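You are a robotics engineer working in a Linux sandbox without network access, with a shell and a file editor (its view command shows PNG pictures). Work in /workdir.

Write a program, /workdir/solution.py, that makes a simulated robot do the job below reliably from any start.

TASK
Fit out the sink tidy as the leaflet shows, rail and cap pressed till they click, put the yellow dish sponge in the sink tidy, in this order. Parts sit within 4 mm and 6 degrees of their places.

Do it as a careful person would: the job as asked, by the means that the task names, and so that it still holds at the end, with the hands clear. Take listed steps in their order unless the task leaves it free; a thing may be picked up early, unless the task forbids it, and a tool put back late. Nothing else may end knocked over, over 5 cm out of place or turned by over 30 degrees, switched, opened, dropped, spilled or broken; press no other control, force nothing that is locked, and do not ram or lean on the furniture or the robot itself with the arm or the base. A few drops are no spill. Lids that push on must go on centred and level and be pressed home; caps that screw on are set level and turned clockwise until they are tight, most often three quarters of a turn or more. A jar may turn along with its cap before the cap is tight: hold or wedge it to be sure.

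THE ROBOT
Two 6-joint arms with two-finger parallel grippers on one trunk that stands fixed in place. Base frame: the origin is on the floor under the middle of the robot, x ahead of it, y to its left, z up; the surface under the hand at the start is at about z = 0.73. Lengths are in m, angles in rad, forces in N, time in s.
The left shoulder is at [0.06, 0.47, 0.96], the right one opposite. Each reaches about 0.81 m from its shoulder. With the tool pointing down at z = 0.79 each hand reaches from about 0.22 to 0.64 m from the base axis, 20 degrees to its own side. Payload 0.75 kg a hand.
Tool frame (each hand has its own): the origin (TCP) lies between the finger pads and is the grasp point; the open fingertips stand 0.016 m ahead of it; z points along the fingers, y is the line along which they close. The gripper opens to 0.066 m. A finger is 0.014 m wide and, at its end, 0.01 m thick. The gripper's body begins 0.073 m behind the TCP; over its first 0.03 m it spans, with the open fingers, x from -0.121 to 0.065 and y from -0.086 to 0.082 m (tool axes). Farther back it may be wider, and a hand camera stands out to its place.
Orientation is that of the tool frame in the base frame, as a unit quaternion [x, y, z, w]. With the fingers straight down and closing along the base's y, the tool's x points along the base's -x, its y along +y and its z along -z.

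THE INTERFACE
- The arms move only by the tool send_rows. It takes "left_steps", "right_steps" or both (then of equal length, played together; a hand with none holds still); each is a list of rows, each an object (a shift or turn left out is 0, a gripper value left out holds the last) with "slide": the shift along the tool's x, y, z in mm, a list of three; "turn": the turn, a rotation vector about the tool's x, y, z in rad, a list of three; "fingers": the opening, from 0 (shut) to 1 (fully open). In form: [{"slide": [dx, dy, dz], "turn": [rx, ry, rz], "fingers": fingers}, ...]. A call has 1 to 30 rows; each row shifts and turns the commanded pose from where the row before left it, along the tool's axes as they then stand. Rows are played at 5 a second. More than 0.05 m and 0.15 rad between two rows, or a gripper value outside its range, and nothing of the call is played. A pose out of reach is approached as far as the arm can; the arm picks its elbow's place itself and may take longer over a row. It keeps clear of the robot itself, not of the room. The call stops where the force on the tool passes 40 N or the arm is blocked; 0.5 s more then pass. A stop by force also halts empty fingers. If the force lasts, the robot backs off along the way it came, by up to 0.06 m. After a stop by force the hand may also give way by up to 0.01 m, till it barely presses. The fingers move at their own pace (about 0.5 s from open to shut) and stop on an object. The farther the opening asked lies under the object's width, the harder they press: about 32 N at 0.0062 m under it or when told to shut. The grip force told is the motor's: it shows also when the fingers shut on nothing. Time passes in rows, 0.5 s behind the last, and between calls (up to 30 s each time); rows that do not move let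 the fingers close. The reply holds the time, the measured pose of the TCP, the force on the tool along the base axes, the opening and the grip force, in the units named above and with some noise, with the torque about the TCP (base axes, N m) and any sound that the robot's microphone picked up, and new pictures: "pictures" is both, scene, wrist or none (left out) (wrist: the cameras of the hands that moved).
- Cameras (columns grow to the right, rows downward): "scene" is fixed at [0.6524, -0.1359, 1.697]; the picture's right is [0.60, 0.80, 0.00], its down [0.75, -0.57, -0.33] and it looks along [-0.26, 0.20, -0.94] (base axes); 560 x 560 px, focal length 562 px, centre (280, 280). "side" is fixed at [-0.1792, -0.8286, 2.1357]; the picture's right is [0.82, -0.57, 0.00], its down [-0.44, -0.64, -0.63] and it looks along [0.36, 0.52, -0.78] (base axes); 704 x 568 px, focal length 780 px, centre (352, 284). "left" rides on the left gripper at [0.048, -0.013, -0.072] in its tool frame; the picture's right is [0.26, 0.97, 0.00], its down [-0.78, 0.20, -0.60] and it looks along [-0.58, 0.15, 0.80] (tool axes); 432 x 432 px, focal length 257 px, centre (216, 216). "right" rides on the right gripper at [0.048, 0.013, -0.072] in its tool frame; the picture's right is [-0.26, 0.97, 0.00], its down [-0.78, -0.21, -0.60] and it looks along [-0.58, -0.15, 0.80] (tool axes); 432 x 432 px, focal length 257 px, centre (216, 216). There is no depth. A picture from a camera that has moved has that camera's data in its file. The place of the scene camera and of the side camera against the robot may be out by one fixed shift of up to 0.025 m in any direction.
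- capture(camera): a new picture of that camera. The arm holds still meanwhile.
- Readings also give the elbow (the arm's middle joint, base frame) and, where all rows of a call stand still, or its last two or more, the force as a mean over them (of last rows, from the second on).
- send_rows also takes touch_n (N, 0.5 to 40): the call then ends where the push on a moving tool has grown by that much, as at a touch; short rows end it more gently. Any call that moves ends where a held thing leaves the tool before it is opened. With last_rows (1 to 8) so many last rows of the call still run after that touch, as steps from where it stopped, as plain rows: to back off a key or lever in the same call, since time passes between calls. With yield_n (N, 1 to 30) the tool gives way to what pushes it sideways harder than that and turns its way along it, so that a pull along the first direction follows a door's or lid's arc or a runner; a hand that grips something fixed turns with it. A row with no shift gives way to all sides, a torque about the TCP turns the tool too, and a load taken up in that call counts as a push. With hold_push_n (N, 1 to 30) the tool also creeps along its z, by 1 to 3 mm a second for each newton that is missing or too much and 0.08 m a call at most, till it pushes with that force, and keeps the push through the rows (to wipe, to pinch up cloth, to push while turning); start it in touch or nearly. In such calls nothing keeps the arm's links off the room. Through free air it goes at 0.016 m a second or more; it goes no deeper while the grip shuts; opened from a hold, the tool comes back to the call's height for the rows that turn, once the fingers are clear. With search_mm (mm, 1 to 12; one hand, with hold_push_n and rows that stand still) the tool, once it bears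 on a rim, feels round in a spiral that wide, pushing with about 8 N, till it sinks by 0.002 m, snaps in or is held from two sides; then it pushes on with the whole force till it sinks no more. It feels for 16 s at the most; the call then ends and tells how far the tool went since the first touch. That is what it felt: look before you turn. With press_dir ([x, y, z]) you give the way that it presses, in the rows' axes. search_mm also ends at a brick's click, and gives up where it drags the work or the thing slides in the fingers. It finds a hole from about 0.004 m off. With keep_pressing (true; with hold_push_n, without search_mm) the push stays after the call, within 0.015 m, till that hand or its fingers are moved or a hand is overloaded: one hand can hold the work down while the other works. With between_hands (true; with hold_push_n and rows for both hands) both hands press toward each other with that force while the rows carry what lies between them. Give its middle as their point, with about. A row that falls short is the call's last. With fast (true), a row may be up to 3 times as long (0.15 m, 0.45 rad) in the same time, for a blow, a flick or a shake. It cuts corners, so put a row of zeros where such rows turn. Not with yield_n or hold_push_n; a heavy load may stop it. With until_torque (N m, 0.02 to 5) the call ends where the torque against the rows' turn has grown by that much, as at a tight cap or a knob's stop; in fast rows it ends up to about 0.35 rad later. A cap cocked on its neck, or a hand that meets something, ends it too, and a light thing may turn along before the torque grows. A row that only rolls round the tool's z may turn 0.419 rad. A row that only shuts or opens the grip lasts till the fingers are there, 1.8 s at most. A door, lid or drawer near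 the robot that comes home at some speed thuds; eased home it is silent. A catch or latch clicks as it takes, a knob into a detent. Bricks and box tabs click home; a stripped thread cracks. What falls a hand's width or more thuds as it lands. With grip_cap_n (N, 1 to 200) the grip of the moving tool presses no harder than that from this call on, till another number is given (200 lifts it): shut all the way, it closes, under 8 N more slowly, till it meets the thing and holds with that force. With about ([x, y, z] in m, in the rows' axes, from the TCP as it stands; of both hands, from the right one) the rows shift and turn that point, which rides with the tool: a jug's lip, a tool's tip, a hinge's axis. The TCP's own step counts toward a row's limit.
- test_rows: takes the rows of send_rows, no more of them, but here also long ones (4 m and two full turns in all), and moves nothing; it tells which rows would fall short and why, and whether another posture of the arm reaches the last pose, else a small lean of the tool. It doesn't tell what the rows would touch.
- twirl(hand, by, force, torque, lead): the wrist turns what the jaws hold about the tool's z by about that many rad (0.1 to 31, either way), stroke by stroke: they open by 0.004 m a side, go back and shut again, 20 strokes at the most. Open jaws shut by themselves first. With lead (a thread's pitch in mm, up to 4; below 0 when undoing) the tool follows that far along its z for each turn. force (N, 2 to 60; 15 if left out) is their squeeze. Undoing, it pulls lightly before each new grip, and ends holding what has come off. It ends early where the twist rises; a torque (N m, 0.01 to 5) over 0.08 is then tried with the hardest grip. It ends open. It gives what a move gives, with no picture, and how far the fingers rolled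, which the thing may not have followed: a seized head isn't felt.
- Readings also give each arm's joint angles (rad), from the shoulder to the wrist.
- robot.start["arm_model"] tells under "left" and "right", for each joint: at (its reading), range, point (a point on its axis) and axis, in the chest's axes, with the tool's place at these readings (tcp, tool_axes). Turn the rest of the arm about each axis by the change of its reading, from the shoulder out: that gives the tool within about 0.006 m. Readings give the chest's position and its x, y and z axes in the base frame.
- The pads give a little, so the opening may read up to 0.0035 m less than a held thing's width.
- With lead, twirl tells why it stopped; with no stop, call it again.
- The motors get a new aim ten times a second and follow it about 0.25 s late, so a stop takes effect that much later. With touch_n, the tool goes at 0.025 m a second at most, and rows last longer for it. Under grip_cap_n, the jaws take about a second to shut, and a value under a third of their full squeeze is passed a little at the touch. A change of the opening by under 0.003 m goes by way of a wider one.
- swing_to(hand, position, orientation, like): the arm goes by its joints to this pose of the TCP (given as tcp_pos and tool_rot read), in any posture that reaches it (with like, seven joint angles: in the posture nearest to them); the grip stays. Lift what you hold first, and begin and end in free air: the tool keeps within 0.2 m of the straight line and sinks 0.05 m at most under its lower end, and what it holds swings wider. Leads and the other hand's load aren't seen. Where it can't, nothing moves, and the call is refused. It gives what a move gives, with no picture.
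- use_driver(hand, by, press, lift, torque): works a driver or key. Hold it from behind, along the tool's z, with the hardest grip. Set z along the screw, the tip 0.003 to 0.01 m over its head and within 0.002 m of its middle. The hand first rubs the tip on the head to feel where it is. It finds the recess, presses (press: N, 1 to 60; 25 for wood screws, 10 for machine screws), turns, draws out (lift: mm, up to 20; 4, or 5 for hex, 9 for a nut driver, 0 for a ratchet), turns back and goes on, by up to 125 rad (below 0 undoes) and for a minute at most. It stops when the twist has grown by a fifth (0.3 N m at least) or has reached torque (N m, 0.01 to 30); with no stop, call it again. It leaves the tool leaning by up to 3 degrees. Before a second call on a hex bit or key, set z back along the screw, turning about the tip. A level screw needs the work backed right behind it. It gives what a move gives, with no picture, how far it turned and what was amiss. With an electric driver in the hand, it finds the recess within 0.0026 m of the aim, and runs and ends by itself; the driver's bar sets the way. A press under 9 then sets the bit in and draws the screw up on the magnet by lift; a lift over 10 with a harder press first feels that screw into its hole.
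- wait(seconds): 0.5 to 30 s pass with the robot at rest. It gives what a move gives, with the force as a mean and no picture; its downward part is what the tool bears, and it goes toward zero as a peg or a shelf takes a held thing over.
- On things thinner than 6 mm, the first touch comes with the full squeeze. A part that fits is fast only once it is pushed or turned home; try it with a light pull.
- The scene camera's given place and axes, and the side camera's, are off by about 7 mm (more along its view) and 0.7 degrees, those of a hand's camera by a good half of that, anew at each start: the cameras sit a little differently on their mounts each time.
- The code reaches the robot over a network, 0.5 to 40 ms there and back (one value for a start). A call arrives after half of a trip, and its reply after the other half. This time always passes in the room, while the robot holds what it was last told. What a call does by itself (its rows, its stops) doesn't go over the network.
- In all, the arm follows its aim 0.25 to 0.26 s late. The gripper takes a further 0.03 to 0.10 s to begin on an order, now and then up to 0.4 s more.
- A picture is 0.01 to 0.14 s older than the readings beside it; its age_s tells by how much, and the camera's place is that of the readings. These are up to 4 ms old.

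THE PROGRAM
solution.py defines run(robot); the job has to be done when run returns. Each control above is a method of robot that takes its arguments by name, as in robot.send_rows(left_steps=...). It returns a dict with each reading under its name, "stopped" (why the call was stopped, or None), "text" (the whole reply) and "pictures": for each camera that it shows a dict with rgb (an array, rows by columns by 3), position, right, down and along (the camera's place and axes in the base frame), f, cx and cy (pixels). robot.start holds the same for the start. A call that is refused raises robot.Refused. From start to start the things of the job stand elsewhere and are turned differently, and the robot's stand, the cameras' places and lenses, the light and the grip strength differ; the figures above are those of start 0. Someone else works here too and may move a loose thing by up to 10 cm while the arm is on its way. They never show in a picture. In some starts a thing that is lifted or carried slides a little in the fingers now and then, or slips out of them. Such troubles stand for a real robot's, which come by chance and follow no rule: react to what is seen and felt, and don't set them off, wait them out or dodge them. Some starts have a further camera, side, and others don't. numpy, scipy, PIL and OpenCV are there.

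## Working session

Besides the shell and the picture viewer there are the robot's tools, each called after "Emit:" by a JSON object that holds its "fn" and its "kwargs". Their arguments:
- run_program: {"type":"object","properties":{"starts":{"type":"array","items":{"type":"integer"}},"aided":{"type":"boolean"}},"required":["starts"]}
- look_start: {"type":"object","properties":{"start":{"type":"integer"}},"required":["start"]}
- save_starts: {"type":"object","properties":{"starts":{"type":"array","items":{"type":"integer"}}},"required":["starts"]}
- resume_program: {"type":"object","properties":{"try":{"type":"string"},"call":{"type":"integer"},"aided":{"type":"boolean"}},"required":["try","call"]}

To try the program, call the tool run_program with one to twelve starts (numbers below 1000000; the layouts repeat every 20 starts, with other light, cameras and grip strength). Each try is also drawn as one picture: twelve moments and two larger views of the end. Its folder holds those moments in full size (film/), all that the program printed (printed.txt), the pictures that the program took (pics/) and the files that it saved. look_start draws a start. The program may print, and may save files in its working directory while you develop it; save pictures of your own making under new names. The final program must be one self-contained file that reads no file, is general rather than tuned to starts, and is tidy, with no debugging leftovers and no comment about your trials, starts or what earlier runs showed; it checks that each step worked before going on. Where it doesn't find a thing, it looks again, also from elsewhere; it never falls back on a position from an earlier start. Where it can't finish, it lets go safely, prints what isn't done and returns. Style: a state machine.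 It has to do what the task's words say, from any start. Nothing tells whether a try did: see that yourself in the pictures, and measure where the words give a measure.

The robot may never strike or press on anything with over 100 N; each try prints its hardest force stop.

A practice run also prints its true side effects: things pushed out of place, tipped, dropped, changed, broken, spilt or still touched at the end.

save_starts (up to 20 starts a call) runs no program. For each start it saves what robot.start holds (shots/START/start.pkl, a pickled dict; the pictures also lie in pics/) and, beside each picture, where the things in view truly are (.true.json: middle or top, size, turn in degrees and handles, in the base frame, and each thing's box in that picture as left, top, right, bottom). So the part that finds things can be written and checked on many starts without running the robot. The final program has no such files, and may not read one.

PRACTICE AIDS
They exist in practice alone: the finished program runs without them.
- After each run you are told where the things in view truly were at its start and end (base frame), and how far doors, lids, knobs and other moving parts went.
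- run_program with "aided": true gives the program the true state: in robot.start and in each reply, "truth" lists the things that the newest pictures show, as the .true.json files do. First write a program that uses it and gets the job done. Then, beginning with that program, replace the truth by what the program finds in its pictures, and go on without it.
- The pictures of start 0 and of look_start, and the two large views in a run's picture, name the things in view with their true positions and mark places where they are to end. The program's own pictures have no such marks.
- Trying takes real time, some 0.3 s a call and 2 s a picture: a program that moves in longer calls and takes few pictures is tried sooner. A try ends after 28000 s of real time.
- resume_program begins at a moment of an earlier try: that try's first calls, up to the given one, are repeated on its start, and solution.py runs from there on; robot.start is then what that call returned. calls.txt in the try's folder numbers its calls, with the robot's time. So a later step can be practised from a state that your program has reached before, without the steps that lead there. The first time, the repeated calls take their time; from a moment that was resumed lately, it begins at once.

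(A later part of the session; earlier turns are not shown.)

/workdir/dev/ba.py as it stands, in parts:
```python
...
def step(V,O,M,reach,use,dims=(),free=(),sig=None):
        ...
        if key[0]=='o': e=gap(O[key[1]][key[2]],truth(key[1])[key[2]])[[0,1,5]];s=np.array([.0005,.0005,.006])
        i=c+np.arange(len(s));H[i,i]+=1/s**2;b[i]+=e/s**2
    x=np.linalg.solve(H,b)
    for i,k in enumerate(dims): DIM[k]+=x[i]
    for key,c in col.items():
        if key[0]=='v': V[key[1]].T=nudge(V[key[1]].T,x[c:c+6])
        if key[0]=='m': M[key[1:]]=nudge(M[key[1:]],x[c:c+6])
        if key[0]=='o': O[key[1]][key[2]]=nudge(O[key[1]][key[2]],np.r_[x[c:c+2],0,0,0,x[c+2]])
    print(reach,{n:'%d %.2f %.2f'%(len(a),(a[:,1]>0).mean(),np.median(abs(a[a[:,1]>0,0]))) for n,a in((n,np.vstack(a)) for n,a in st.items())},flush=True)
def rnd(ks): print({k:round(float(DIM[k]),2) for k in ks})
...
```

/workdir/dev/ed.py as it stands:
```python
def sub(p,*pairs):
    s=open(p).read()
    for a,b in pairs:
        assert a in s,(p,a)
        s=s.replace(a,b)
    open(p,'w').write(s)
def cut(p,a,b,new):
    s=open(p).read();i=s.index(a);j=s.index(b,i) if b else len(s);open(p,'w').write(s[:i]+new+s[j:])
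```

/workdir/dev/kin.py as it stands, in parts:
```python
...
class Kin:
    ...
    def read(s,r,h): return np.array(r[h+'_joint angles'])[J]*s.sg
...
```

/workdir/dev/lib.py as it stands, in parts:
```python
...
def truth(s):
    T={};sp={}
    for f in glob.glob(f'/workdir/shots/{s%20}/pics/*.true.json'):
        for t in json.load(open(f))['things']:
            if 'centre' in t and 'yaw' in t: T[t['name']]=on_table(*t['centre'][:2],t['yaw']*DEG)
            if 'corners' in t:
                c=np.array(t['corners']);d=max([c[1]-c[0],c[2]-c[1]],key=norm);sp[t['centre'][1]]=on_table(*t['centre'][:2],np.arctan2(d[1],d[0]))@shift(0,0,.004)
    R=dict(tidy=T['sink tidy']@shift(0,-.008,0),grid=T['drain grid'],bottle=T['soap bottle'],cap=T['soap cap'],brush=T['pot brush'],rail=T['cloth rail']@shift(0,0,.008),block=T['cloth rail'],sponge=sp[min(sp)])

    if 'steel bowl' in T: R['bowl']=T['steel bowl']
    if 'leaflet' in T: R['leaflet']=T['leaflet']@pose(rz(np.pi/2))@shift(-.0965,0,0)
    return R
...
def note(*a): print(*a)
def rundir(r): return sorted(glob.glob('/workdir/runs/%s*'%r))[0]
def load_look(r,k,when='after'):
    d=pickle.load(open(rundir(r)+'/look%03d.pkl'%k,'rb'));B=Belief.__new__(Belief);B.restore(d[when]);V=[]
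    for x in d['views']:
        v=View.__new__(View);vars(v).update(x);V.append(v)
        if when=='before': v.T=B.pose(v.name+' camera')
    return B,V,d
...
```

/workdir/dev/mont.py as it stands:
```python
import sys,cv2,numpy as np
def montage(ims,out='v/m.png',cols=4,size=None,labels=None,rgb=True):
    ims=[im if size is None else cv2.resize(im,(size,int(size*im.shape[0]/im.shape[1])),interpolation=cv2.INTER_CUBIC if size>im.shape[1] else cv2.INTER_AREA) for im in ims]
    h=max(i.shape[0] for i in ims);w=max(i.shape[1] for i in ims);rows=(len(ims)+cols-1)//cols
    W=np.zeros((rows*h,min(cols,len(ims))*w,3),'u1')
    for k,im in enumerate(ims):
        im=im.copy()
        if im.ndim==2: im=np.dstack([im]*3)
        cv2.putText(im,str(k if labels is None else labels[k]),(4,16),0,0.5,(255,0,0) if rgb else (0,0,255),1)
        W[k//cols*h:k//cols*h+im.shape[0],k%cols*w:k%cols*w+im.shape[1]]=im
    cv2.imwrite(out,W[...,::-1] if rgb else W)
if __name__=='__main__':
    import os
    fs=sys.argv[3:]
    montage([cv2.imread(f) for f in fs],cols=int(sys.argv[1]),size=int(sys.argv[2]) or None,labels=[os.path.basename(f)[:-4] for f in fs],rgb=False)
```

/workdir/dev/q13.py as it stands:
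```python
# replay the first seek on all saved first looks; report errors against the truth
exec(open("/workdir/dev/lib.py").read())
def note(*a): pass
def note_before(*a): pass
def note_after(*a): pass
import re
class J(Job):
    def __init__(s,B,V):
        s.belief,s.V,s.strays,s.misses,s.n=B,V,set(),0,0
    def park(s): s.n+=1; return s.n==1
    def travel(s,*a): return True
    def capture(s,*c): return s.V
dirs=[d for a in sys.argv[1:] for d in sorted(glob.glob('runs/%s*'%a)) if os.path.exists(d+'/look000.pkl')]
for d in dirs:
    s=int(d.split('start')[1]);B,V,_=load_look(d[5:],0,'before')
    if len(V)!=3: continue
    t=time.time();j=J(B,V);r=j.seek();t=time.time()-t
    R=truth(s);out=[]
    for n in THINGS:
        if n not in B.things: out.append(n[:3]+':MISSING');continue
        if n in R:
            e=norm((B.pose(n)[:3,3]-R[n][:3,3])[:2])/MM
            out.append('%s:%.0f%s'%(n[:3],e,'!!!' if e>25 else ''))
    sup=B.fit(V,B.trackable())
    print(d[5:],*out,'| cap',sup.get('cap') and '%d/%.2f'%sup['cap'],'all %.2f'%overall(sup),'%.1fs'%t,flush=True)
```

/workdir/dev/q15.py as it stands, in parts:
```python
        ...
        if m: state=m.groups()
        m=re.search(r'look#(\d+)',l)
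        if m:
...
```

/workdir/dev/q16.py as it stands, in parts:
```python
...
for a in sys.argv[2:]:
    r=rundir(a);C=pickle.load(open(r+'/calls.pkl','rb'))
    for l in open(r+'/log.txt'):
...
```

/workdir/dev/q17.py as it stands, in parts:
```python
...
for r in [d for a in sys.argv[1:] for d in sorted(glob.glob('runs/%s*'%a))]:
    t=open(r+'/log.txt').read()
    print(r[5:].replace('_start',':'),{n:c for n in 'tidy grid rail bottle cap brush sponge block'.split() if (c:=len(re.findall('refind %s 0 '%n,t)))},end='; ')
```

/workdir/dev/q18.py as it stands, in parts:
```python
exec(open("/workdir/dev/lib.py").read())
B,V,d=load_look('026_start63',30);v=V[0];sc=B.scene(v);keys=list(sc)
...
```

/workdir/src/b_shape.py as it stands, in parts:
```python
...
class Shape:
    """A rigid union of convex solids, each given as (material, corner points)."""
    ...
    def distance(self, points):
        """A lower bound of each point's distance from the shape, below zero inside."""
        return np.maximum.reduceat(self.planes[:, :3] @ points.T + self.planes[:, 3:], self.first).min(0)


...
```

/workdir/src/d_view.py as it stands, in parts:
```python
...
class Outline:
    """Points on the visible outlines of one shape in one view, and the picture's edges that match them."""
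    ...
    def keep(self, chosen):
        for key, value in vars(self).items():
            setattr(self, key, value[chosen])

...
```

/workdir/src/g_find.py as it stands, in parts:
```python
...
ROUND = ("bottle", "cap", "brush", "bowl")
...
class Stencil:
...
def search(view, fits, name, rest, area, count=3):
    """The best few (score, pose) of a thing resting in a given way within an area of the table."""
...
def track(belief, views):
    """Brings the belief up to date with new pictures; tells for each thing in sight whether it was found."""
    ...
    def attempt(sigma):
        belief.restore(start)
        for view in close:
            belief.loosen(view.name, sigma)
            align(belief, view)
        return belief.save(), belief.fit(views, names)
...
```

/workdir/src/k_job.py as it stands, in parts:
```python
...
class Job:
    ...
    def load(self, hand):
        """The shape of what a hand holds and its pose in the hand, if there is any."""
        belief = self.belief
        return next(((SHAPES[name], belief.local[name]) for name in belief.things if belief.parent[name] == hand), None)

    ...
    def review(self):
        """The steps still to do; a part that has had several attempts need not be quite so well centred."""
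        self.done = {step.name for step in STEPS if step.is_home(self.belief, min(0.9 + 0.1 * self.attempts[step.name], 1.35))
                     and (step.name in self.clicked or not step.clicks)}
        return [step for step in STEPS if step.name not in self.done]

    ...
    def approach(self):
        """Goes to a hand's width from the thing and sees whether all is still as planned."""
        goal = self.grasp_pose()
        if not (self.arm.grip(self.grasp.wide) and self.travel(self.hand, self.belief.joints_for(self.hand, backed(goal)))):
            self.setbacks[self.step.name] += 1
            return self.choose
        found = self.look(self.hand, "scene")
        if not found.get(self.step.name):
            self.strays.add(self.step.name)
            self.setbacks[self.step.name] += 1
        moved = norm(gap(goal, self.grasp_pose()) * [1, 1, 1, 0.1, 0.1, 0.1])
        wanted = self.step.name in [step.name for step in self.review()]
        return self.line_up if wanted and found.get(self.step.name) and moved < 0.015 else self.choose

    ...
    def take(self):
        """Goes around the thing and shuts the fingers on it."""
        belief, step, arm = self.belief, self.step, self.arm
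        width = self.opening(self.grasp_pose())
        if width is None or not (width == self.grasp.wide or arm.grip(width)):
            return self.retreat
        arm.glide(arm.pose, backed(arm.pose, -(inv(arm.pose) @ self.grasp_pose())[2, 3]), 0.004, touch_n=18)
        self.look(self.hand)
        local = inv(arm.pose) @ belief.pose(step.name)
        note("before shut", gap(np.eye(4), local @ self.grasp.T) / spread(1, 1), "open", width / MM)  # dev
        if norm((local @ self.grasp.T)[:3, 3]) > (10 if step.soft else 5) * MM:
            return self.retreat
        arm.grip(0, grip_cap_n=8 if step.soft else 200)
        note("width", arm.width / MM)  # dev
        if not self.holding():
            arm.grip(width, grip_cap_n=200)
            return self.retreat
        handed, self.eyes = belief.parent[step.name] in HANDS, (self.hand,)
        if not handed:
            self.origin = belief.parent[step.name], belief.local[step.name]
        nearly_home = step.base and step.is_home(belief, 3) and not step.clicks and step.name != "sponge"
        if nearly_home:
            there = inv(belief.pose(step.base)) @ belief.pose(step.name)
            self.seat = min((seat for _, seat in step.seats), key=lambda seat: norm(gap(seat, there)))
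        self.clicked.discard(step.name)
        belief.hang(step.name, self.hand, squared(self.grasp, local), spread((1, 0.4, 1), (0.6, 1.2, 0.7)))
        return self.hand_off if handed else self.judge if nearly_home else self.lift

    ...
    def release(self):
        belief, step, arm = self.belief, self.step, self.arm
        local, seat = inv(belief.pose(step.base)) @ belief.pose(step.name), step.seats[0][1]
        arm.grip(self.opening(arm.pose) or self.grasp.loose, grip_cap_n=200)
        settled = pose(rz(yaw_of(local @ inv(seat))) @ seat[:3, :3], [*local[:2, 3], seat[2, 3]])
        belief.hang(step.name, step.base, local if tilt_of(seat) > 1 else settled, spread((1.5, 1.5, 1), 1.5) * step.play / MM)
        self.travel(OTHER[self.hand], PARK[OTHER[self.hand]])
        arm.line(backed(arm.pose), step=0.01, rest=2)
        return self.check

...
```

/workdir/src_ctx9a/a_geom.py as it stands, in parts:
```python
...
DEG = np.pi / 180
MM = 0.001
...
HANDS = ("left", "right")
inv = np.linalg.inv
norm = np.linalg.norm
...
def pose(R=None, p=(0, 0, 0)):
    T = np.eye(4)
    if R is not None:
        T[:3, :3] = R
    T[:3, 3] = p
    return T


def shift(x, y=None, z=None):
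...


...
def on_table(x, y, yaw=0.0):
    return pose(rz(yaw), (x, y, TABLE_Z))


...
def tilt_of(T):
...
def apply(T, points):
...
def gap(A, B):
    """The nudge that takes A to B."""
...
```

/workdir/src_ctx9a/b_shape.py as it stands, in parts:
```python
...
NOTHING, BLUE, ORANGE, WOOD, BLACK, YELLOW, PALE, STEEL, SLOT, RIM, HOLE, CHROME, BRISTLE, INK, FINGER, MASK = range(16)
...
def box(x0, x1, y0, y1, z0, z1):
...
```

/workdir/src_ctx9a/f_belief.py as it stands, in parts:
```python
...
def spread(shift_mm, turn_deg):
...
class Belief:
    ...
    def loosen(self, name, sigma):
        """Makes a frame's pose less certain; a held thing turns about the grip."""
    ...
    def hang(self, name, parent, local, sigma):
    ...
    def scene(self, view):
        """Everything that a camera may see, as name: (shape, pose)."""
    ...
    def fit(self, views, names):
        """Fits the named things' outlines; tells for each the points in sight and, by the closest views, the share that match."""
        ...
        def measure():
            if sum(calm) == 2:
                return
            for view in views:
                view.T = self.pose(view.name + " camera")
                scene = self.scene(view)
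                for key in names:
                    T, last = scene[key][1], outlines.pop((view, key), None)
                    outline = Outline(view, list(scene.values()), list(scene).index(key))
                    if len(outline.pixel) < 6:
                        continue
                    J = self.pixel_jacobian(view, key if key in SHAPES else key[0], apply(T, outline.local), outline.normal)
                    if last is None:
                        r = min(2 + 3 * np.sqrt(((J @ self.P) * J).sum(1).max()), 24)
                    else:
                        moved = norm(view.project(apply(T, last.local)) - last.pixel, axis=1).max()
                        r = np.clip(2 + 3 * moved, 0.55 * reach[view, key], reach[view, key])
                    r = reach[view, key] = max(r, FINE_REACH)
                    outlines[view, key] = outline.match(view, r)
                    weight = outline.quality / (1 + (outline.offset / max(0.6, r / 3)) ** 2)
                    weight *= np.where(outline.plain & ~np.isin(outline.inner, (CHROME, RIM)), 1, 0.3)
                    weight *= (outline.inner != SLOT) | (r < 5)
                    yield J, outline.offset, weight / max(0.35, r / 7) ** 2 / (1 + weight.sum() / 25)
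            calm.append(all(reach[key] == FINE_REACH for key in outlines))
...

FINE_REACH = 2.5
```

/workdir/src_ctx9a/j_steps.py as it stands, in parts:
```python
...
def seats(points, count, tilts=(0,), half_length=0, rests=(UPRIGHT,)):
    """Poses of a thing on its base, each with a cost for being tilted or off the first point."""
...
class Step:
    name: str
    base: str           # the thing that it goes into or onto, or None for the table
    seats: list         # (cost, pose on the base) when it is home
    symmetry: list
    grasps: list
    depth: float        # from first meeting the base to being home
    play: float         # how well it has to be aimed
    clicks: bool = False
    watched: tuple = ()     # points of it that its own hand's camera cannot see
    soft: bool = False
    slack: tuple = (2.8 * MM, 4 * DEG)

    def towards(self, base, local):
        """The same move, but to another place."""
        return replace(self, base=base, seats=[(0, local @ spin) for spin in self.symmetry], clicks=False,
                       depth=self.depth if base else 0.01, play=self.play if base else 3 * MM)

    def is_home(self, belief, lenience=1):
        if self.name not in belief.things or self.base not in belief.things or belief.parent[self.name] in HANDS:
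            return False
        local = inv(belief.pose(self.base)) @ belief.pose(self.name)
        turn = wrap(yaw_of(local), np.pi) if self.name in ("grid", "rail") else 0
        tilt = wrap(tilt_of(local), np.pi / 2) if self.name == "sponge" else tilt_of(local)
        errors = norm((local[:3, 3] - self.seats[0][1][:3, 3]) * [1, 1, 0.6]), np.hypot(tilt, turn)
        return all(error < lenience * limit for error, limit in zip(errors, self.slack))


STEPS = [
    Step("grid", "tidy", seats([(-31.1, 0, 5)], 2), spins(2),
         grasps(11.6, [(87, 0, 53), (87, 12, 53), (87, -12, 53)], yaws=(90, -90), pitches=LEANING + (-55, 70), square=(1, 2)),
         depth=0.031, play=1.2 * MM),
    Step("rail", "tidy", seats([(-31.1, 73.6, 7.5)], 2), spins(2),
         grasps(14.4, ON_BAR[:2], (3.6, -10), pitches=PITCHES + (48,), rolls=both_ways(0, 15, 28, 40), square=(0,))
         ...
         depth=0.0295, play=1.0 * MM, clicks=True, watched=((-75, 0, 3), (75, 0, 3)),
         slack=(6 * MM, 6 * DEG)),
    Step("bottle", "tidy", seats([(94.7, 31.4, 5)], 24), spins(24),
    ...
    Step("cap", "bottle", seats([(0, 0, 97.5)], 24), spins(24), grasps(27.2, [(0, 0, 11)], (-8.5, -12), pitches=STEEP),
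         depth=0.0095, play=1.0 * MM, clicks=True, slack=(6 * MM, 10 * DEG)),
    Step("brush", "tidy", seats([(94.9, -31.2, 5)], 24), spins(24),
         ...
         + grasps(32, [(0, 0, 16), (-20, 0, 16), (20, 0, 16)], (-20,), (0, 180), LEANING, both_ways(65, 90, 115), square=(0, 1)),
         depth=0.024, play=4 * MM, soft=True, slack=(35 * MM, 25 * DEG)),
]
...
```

View /workdir/v/m.png

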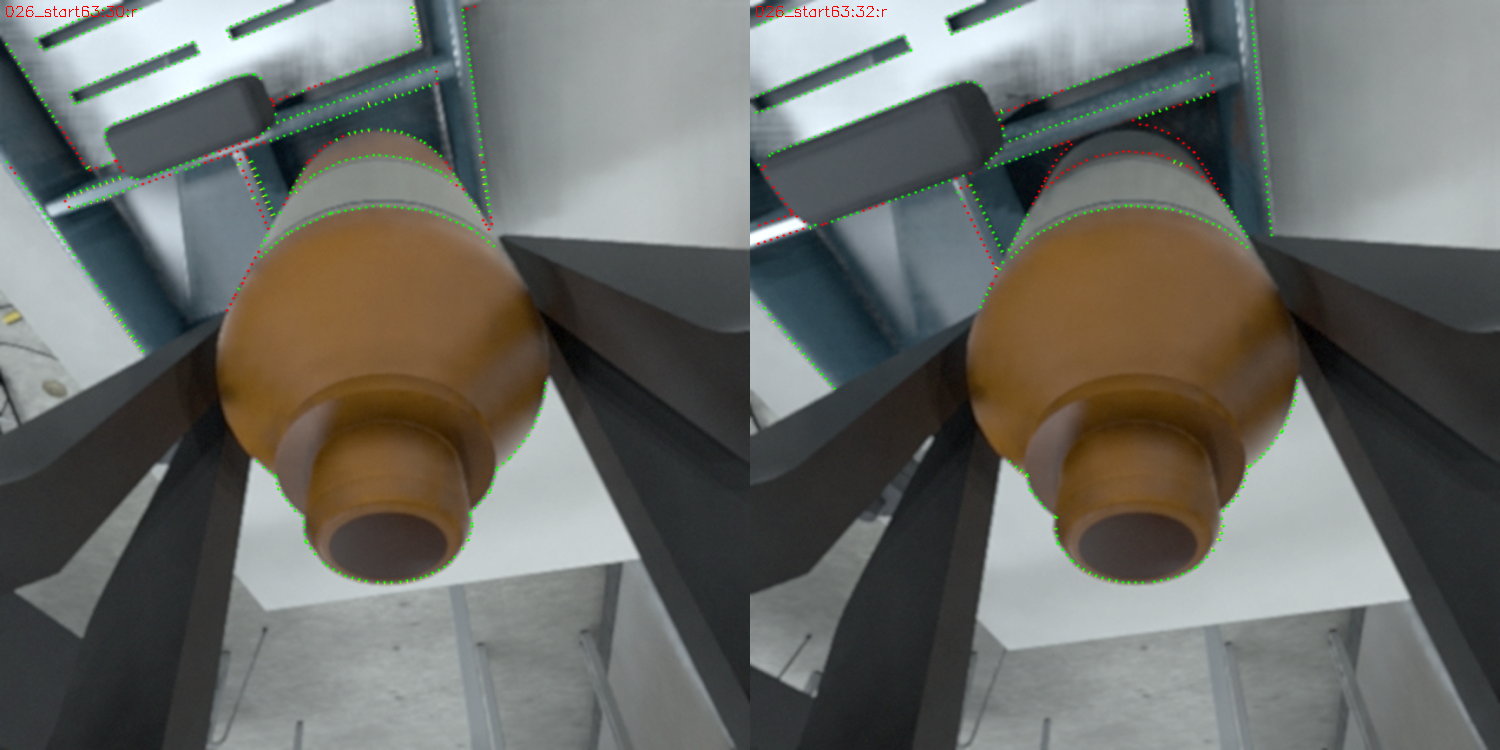

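```bash
cd /workdir && cat > dev/q19.py <<'E'
# which in-hand estimate best predicts where a part comes to stand
exec(open("/workdir/dev/lib.py").read())
import re
def note(*a): pass
S={s.name:s for s in STEPS};name=sys.argv[1];st=S[name];TN={'bottle':'soap bottle','brush':'pot brush'}[name]
def foot(B,T): return (inv(B.pose('tidy'))@T)[:2,3]/MM-st.seats[0][1][:2,3]/MM
def truth_after(r,n):
    C=pickle.load(open(r+'/calls.pkl','rb'));T={}
    for k,kw,rep in C[n+2:n+12]:
        tr=rep.get('truth')
        if tr:
            for t in (tr['things'] if isinstance(tr,dict) and 'things' in tr else tr):
                if 'centre' in t: T[t['name']]=t
    if TN in T and 'sink tidy' in T:
        t=T['sink tidy'];F=on_table(*t['centre'][:2],t['yaw']*DEG)@shift(0,-.008,0)
        return apply(inv(F),T[TN]['centre'])[:2]/MM-st.seats[0][1][:2,3]/MM
rows=[]
for r in [d for a in sys.argv[2:] for d in sorted(glob.glob('runs/%s*'%a))]:
    L=open(r+'/log.txt').read().splitlines();state=None;rec={}
    for l in L:
        m=re.search(r'^(\d+) \S+ STATE (\w+) (\w+) (\w+)',l)
        if m:
            state=m.groups()[1:]
            if state[:2]==('release',name) and 'judge' in rec: rec.setdefault('n',int(m.group(1)))
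        m=re.search(r'look#(\d+)',l)
        if m:
            k=int(m.group(1))
            if 'n' not in rec and state[1]==name and state[0]=='aim': rec['aim']=k;rec.pop('first',0)
            if 'n' not in rec and state[1]==name and state[0]=='judge': rec['judge']=k;rec.setdefault('first',k)
            if 'n' in rec and state[:2]==('check',name): rec.setdefault('check',k)
            if 'n' in rec and (state[:2]==('aim','cap') and name=='bottle' or name=='brush' and state[:2]==('carry','sponge')): rec.setdefault('later',k)
    if len(rec)<6: continue
    A,J,K,Z=(load_look(r[5:],rec[k])[0] for k in ('aim','judge','check','later'))
    h=J.parent[name]
    if h not in HANDS or A.parent[name]!=h or abs(J.pose(name)[:2,3]-J.pose('tidy')[:2,3]).max()>.13: continue
    tr=truth_after(r,rec['n']);ref=tr if tr is not None else foot(Z,Z.pose(name))
    cam=h+' camera'
    est=[foot(J,J.pose(name)),foot(J,J.pose(cam)@inv(A.pose(cam))@A.pose(name)),foot(K,K.pose(name)),foot(Z,Z.pose(name))]
    d=gap(inv(A.pose(cam))@A.pose(name),inv(J.pose(cam))@J.pose(name))
    rows.append([norm(e-ref) for e in est]+[tr is not None])
    print(r[5:].replace('_start',':'),'T' if tr is not None else ' ','ref',ref.round(1),'err judge/aim/check/later',np.round(rows[-1][:4],1),'turn %.1f'%(norm(d[3:])/DEG),'z%.1f'%(gap(J.pose('tidy')@st.seats[0][1],J.pose(name))[2]/MM),rec['aim'],rec['judge'])
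R=np.array(rows);print('rms all',np.sqrt((R[:,:4]**2).mean(0)),'truth only',np.sqrt((R[R[:,4]>0,:4]**2).mean(0)))
E
./py dev/q19.py bottle 019 020 021 022 023 026 | cut -c1-120 | awk 'NR%1==0' | tail -70
```

```text
022:10 T ref [ 0.9 -1.7] err judge/aim/check/later [1.4 1.2 1.7 0.8] turn 0.3 z1.0 31 33
022:14 T ref [ -79.8 -150.7] err judge/aim/check/later [  0.9   0.8   1.4 170.4] turn 0.1 z-5.0 31 32
022:17 T ref [0.5 0.2] err judge/aim/check/later [1.1 1.2 1.5 0.8] turn 0.1 z2.5 31 32
022:19 T ref [0.8 0.2] err judge/aim/check/later [1.  0.9 0.5 0.2] turn 0.2 z1.4 30 32
022:22 T ref [-1.  -1.8] err judge/aim/check/later [1.1 1.  0.9 1.2] turn 0.4 z0.9 31 32
022:25 T ref [-0.  -1.6] err judge/aim/check/later [1.8 1.8 1.4 1.2] turn 0.3 z2.5 36 37
022:29 T ref [-0.7 -1.4] err judge/aim/check/later [1.2 0.9 1.  0.8] turn 0.4 z1.8 31 34
022:30 T ref [-2.1 -0.8] err judge/aim/check/later [1.6 1.3 1.1 0.5] turn 0.3 z2.5 30 32
022:31 T ref [-2.3 -1.4] err judge/aim/check/later [1.7 1.4 1.5 1. ] turn 0.4 z0.2 31 33
022:32 T ref [ 1.2 -0.3] err judge/aim/check/later [1.4 1.1 2.4 1.9] turn 0.4 z1.1 31 33
022:33 T ref [ 0.7 -0.1] err judge/aim/check/later [0.8 0.8 1.1 0.9] turn 0.2 z1.8 31 34
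023:40 T ref [-0.9 -1.7] err judge/aim/check/later [0.7 0.7 1.1 0.1] turn 0.2 z3.0 53 55
023:41 T ref [ 0.1 -1. ] err judge/aim/check/later [1.9 2.  1.7 1.6] turn 0.2 z1.0 48 49
023:42 T ref [ 0.9 -0.7] err judge/aim/check/later [1.2 1.3 1.4 0.5] turn 0.3 z0.3 56 58
023:43 T ref [3.2 0.2] err judge/aim/check/later [2.8 2.2 0.9 0.6] turn 0.7 z1.0 50 51
023:45 T ref [-0.2 -1. ] err judge/aim/check/later [1.1 1.  0.7 0.4] turn 0.3 z2.4 47 50
023:46 T ref [-2.3  0.8] err judge/aim/check/later [1.6 1.7 1.1 0.6] turn 0.2 z3.7 51 52
023:48 T ref [ 0.3 -1.1] err judge/aim/check/later [1.4 1.4 1.5 1.2] turn 0.2 z1.9 53 54
023:49 T ref [-1.7 -1.4] err judge/aim/check/later [1.4 1.1 1.2 1.2] turn 0.6 z0.0 52 56
026:60   ref [-0.2 -1.5] err judge/aim/check/later [1.5 1.5 1.6 0. ] turn 0.1 z1.2 30 31
026:61   ref [-0.3  0. ] err judge/aim/check/later [0.6 0.7 0.5 0. ] turn 0.1 z3.1 33 35
026:62   ref [ 1.5 -0.1] err judge/aim/check/later [1.4 1.  1.5 0. ] turn 0.3 z0.7 31 33
026:63   ref [ 3.9 -2.7] err judge/aim/check/later [5.1 3.7 3.1 0. ] turn 1.3 z1.2 30 32
026:64   ref [ 0.1 -1.9] err judge/aim/check/later [2.  1.5 1.  0. ] turn 0.6 z1.9 40 41
026:65   ref [-0.7  0.1] err judge/aim/check/later [0.4 0.4 0.6 0. ] turn 0.1 z2.0 33 34
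026:66   ref [ 0.5 -0.2] err judge/aim/check/later [0.6 0.6 0.9 0. ] turn 0.1 z2.6 32 34
026:67   ref [-1.5  0.3] err judge/aim/check/later [1.3 1.2 0.8 0. ] turn 0.2 z2.7 31 33
026:69   ref [ 0.7 -0.5] err judge/aim/check/later [1.  1.  0.9 0. ] turn 0.4 z1.2 33 35
026:70   ref [0.2 0.5] err judge/aim/check/later [0.9 0.5 1.7 0. ] turn 0.3 z0.3 31 33
026:71   ref [ 3.2 -0.8] err judge/aim/check/later [2.9 2.5 1.9 0. ] turn 0.5 z2.7 44 47
rms all [ 1.7   1.43  1.39 31.12] truth only [ 1.45  1.31  1.32 39.11]
```

```bash
cd /workdir && python3 - <<'E'
exec(open('dev/ed.py').read())
sub('src/f_belief.py',('''                    outline = Outline(view, list(scene.values()), list(scene).index(key))
                    if len(outline.pixel) < 6:
''','''                    outline = Outline(view, list(scene.values()), list(scene).index(key))
                    if key in SHADED and "tidy" in scene:
                        outline.keep(POCKET_SHADE.distance(apply(inv(scene["tidy"][1]) @ T, outline.local)) > 0)
                    if len(outline.pixel) < 6:
'''),('''FINE_REACH = 2.5''','''FINE_REACH = 2.5
SHADED = ("bottle",)
POCKET_SHADE = Shape([(MASK, box(64, 126, -63, 63, 0, 47))])'''))
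E
cat > dev/q20.py <<'E'
# replay judge and check looks with the present code
src=open('dev/q19.py').read()
exec(src[:src.index('    A,J,K,Z=')].replace("rows=[]\n","rows=[]\nCASES=[]\n")+"    CASES.append((r,rec))\n")
import itertools
part=int(os.environ.get('PART',0))
for r,rec in CASES[part::2]:
    A,J,K,Z=(load_look(r[5:],rec[k])[0] for k in ('aim','judge','check','later'))
    h=J.parent[name]
    if h not in HANDS or A.parent[name]!=h or abs(J.pose(name)[:2,3]-J.pose('tidy')[:2,3]).max()>.13: continue
    tr=truth_after(r,rec['n']);ref=tr if tr is not None else foot(Z,Z.pose(name))
    if norm(ref)>20: continue
    out=[foot(J,J.pose(name)),foot(K,K.pose(name))];sh=[]
    for shaded in ((),(name,)):
        SHADED=shaded
        B,V,_=load_look(r[5:],rec['first'],'before');track(B,V);cam=h+' camera'
        out.append(foot(J,J.pose(cam)@inv(B.pose(cam))@B.pose(name)))
        B,V,_=load_look(r[5:],rec['check'],'before');B.hang(name,'tidy',B.local[name],spread((2.5,2.5,.5),(.25,.25,2)));track(B,V);out.append(foot(B,B.pose(name)))
        sh.append(B.fit(V,[name]).get(name,(0,0))[1])
    print(r[5:].replace('_start',':'),int(tr is not None),*['%.1f'%norm(e-ref) for e in out],'%.2f %.2f'%tuple(sh),*['%.1f'%x for x in out[-1]-ref],flush=True)
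E
(PART=0 ./py dev/q20.py bottle 022 023 026 > v/a.txt & PART=1 ./py dev/q20.py bottle 022 023 026 > v/b.txt; wait); echo "run truth judge check | judge' check' | judge'' check'' | shares"; cat v/a.txt v/b.txt | sort; cat v/a.txt v/b.txt | awk '{for(i=3;i<=10;i++)s[i]+=$i*$i;n++;x+=$11;y+=$12}END{for(i=3;i<=10;i++)printf "%.2f ",sqrt(s[i]/n);print x/n,y/n}'
```

```text
run truth judge check | judge' check' | judge'' check'' | shares
022:10 1 1.4 1.7 1.3 1.2 1.4 1.2 0.63 0.84 -0.0 1.2
022:17 1 1.1 1.5 1.1 1.4 0.9 1.2 0.83 0.92 -0.6 -1.1
022:19 1 1.0 0.5 0.9 0.9 0.9 1.2 0.84 0.87 0.4 -1.1
022:22 1 1.1 0.9 1.1 1.1 1.4 1.2 0.69 0.79 1.2 0.2
022:25 1 1.8 1.4 1.8 1.6 1.8 1.9 0.86 0.93 1.3 1.4
022:29 1 1.2 1.0 1.0 0.4 1.0 0.4 0.73 0.72 0.2 0.3
022:30 1 1.6 1.1 1.6 1.1 1.6 1.3 0.64 0.81 0.5 1.1
022:31 1 1.7 1.5 1.7 1.2 1.9 1.1 0.55 0.78 1.0 0.5
022:32 1 1.4 2.4 1.4 1.1 1.5 1.1 0.58 0.84 -0.9 0.6
022:33 1 0.8 1.1 0.9 1.0 1.3 1.1 0.65 0.89 -0.9 0.5
023:40 1 0.7 1.1 0.7 0.7 0.7 0.7 0.89 0.95 0.1 0.7
023:41 1 1.9 1.7 1.9 1.6 2.7 1.9 0.80 0.93 -1.1 1.5
023:42 1 1.2 1.4 1.2 1.3 0.9 1.2 0.74 0.92 -0.6 1.0
023:43 1 2.8 0.9 2.8 0.4 2.8 0.6 0.69 0.90 -0.5 -0.3
023:45 1 1.1 0.7 1.0 0.5 0.9 0.6 0.84 0.96 0.3 0.5
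023:46 1 1.6 1.1 1.6 0.8 2.5 0.9 0.94 0.96 0.8 -0.3
023:48 1 1.4 1.5 1.4 1.4 1.2 1.3 0.70 0.86 -0.7 1.1
023:49 1 1.4 1.2 1.4 1.2 1.5 1.3 0.86 0.89 1.2 0.5
026:60 0 1.5 1.6 1.5 1.4 1.4 1.1 0.81 0.91 0.5 1.0
026:61 0 0.6 0.5 0.6 0.3 0.8 0.5 0.81 0.92 -0.4 0.3
026:62 0 1.4 1.5 1.3 1.0 1.7 0.9 0.66 0.97 -0.8 -0.4
026:63 0 5.1 3.1 4.8 1.8 5.0 1.6 0.56 0.77 -1.5 0.5
026:64 0 2.0 1.0 2.0 0.9 2.0 0.9 0.80 0.92 0.0 0.9
026:65 0 0.4 0.6 0.4 0.6 1.4 0.7 0.90 1.00 0.2 -0.7
026:66 0 0.6 0.9 0.6 1.1 1.4 1.2 0.66 0.91 -1.1 -0.5
026:67 0 1.3 0.8 1.3 0.7 2.0 0.9 0.71 0.88 0.7 -0.6
026:69 0 1.0 0.9 1.0 0.9 1.0 0.9 0.79 0.79 -0.8 -0.2
026:70 0 0.9 1.7 0.8 0.4 1.1 0.2 0.60 0.85 -0.2 0.0
026:71 0 2.9 1.9 2.8 1.6 3.6 1.6 0.61 0.80 -1.6 0.3
1.72 1.40 1.67 1.10 1.90 1.13 0.74 0.88 -0.113793 0.306897
```

```bash
cd /workdir && python3 - <<'E'
exec(open('dev/ed.py').read())
s=open('dev/q20.py').read();i=s.index("A_=lever");j=s.index("track(B,V);cam")
open('dev/q20.py','w').write(s[:i]+"P_=load_look(r[5:],rec['first']-1)[0];sl=B.slot[name];B.P[sl,sl]=P_.P[sl,sl];B.loosen(name,float(os.environ.get('SL',1))*spread((.5,.2,.5),(.25,.6,.3)));"+s[j:])
E
SL=0.25 bash dev/q20.sh bottle 2>&1 | tail -3; SL=0.25 bash dev/q20.sh brush 2>&1 | tail -3; cat v/a.txt v/b.txt | sort
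```

```text
1.72(5.1) 1.40(3.1) 1.56(4.2) 1.10(1.8) 1.57(4.1) 1.11(1.7) 0.74(0.9) 0.88(1.0) -0.127586 0.331034 29
1.22(3.3) 0.92(1.8) 1.20(3.4) 0.94(1.9) 1.19(3.4) 0.94(2.0) 0.86(1.0) 0.86(1.0) 0.271429 0.533333 21
022:10 1 0.9 0.8 1.0 0.9 0.9 0.8 0.80 0.72 0.6 0.5
022:22 1 3.3 1.5 3.4 1.2 3.4 1.3 0.83 0.75 0.9 0.8
022:25 1 2.1 1.8 2.1 1.8 2.1 1.7 0.91 0.85 0.5 1.6
022:29 1 0.8 0.7 0.8 0.3 0.8 0.2 0.75 0.78 0.1 -0.1
022:30 1 1.1 1.2 0.9 1.4 1.0 1.4 0.79 0.81 0.9 1.0
022:31 1 1.1 0.7 1.0 0.8 1.1 0.8 0.93 0.88 0.8 0.3
022:32 1 1.0 1.5 1.1 1.5 1.0 1.4 0.76 0.77 1.2 0.8
022:33 1 1.3 1.7 1.1 1.9 1.1 2.0 0.86 0.93 0.6 1.9
023:40 1 1.4 0.8 1.3 0.7 1.2 0.9 0.94 0.89 -0.5 0.7
023:49 1 0.8 0.7 0.8 0.6 0.9 0.6 0.70 0.95 -0.3 -0.5
026:60 0 0.6 0.7 0.7 0.7 0.7 0.6 0.97 0.97 0.0 0.6
026:61 0 0.5 0.1 0.5 0.4 0.4 0.5 0.84 0.79 -0.0 0.5
026:62 0 0.2 0.5 0.4 0.4 0.5 0.4 0.98 1.00 0.3 0.3
026:63 0 1.3 0.8 1.2 0.8 1.1 0.7 0.77 0.73 0.6 -0.3
026:64 0 0.7 0.4 0.6 0.4 0.5 0.4 0.85 0.86 -0.3 0.3
026:65 0 0.8 0.5 0.6 0.4 0.6 0.3 0.80 0.83 0.2 0.3
026:66 0 1.1 0.6 1.0 0.8 1.0 0.8 0.97 0.95 0.1 0.8
026:67 0 0.6 0.5 0.6 0.9 0.6 0.8 0.90 0.82 -0.1 0.8
026:69 0 0.2 0.6 0.1 0.7 0.2 0.7 0.94 0.95 0.0 0.7
026:70 0 1.3 0.4 1.3 0.3 1.3 0.3 0.88 1.00 0.2 0.2
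026:71 0 0.1 0.1 0.1 0.2 0.1 0.1 0.76 0.62 -0.1 -0.0
```

```bash
cd /workdir && python3 - <<'E'
exec(open('dev/ed.py').read())
sub('src/f_belief.py',('if key in SHADED and "tidy" in scene:','if key == "bottle" and "tidy" in scene:'),('SHADED = ("bottle",)\n',''))
sub('src/j_steps.py',('slack: tuple = (2.8 * MM, 4 * DEG)','slack: tuple = (3.4 * MM, 5 * DEG)'),('slack=(6 * MM, 6 * DEG)','slack=(8 * MM, 8 * DEG)'),
('slack=(6 * MM, 10 * DEG)','slack=(8 * MM, 14 * DEG)'),('slack=(35 * MM, 25 * DEG)','slack=(48 * MM, 35 * DEG)'),('def is_home(self, belief, lenience=1)','def is_home(self, belief, lenience)'))
sub('src/k_job.py',('''        """The steps still to do; a part that has had several attempts need not be quite so well centred."""
        self.done = {step.name for step in STEPS if step.is_home(self.belief, min(0.9 + 0.1 * self.attempts[step.name], 1.35))
                     and (step.name in self.clicked or not step.clicks)}
''','''        """The steps still to do; a part is judged most strictly after its first attempt."""
        def lenience(name):
            return 1 if name in self.done else min(0.6 + 0.1 * self.attempts[name], 1)
        self.done = {step.name for step in STEPS
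                     if step.is_home(self.belief, lenience(step.name)) and (step.name in self.clicked or not step.clicks)}
'''),('step.is_home(belief, 3)','step.is_home(belief, 2.5)'),
('''        wanted = self.step.name in [step.name for step in self.review()]
''','''        wanted = self.step.name in [step.name for step in self.review()[:1]]
'''),('''        belief.hang(step.name, step.base, local if tilt_of(seat) > 1 else settled, spread((1.5, 1.5, 1), 1.5) * step.play / MM)
''','''        stands = step.name in ROUND and tilt_of(seat) < 1 and not step.clicks
        sigma = spread((2.5, 2.5, 0.5), (0.25, 0.25, 2)) if stands else spread((1.5, 1.5, 1), 1.5) * step.play / MM
        belief.hang(step.name, step.base, local if tilt_of(seat) > 1 else settled, sigma)
'''))
E
./build dev && ./py dev/q13.py 026 | cut -c1-130
```

```text
2062 lines
026_start60 tid:1 blo:3 rai:3 spo:1 bow:4 gri:2 bot:3 bru:3 cap:3 | cap 76/1.00 all 0.96 4.1s
026_start61 lea:10 tid:3 blo:3 rai:3 spo:1 bow:6 gri:1 bot:3 bru:2 cap:3 | cap 66/1.00 all 0.95 3.6s
026_start62 lea:23 tid:5 blo:7 rai:6 spo:6 bow:3 gri:6 bot:6 bru:7 cap:7 | cap 55/1.00 all 0.97 3.4s
026_start63 lea:9 tid:4 blo:4 rai:4 spo:1 bow:3 gri:3 bot:5 bru:5 cap:4 | cap 70/1.00 all 0.94 3.7s
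026_start64 tid:5 blo:6 rai:5 spo:7 bow:3 gri:6 bot:5 bru:5 cap:5 | cap 66/1.00 all 0.96 3.8s
026_start65 tid:4 blo:2 rai:2 spo:4 bow:7 gri:4 bot:1 bru:2 cap:2 | cap 75/1.00 all 0.96 3.7s
026_start66 tid:1 blo:2 rai:2 spo:1 bow:1 gri:1 bot:2 bru:3 cap:3 | cap 66/1.00 all 0.95 3.8s
026_start67 lea:13 tid:2 blo:3 rai:3 spo:3 bow:5 gri:2 bot:3 bru:3 cap:3 | cap 56/0.99 all 0.98 3.7s
026_start68 lea:8 tid:2 blo:2 rai:2 spo:2 bow:3 gri:2 bot:3 bru:2 cap:3 | cap 30/1.00 all 0.94 3.2s
026_start69 lea:20 tid:2 blo:2 rai:2 spo:4 bow:5 gri:2 bot:2 bru:2 cap:3 | cap 64/0.99 all 0.94 3.7s
026_start70 tid:3 blo:3 rai:3 spo:0 gri:2 bot:3 bru:3 cap:3 | cap 54/1.00 all 0.97 3.5s
026_start71 lea:20 tid:3 blo:1 rai:2 spo:5 bow:4 gri:3 bot:3 bru:4 cap:3 | cap 70/0.99 all 0.95 3.8s
```

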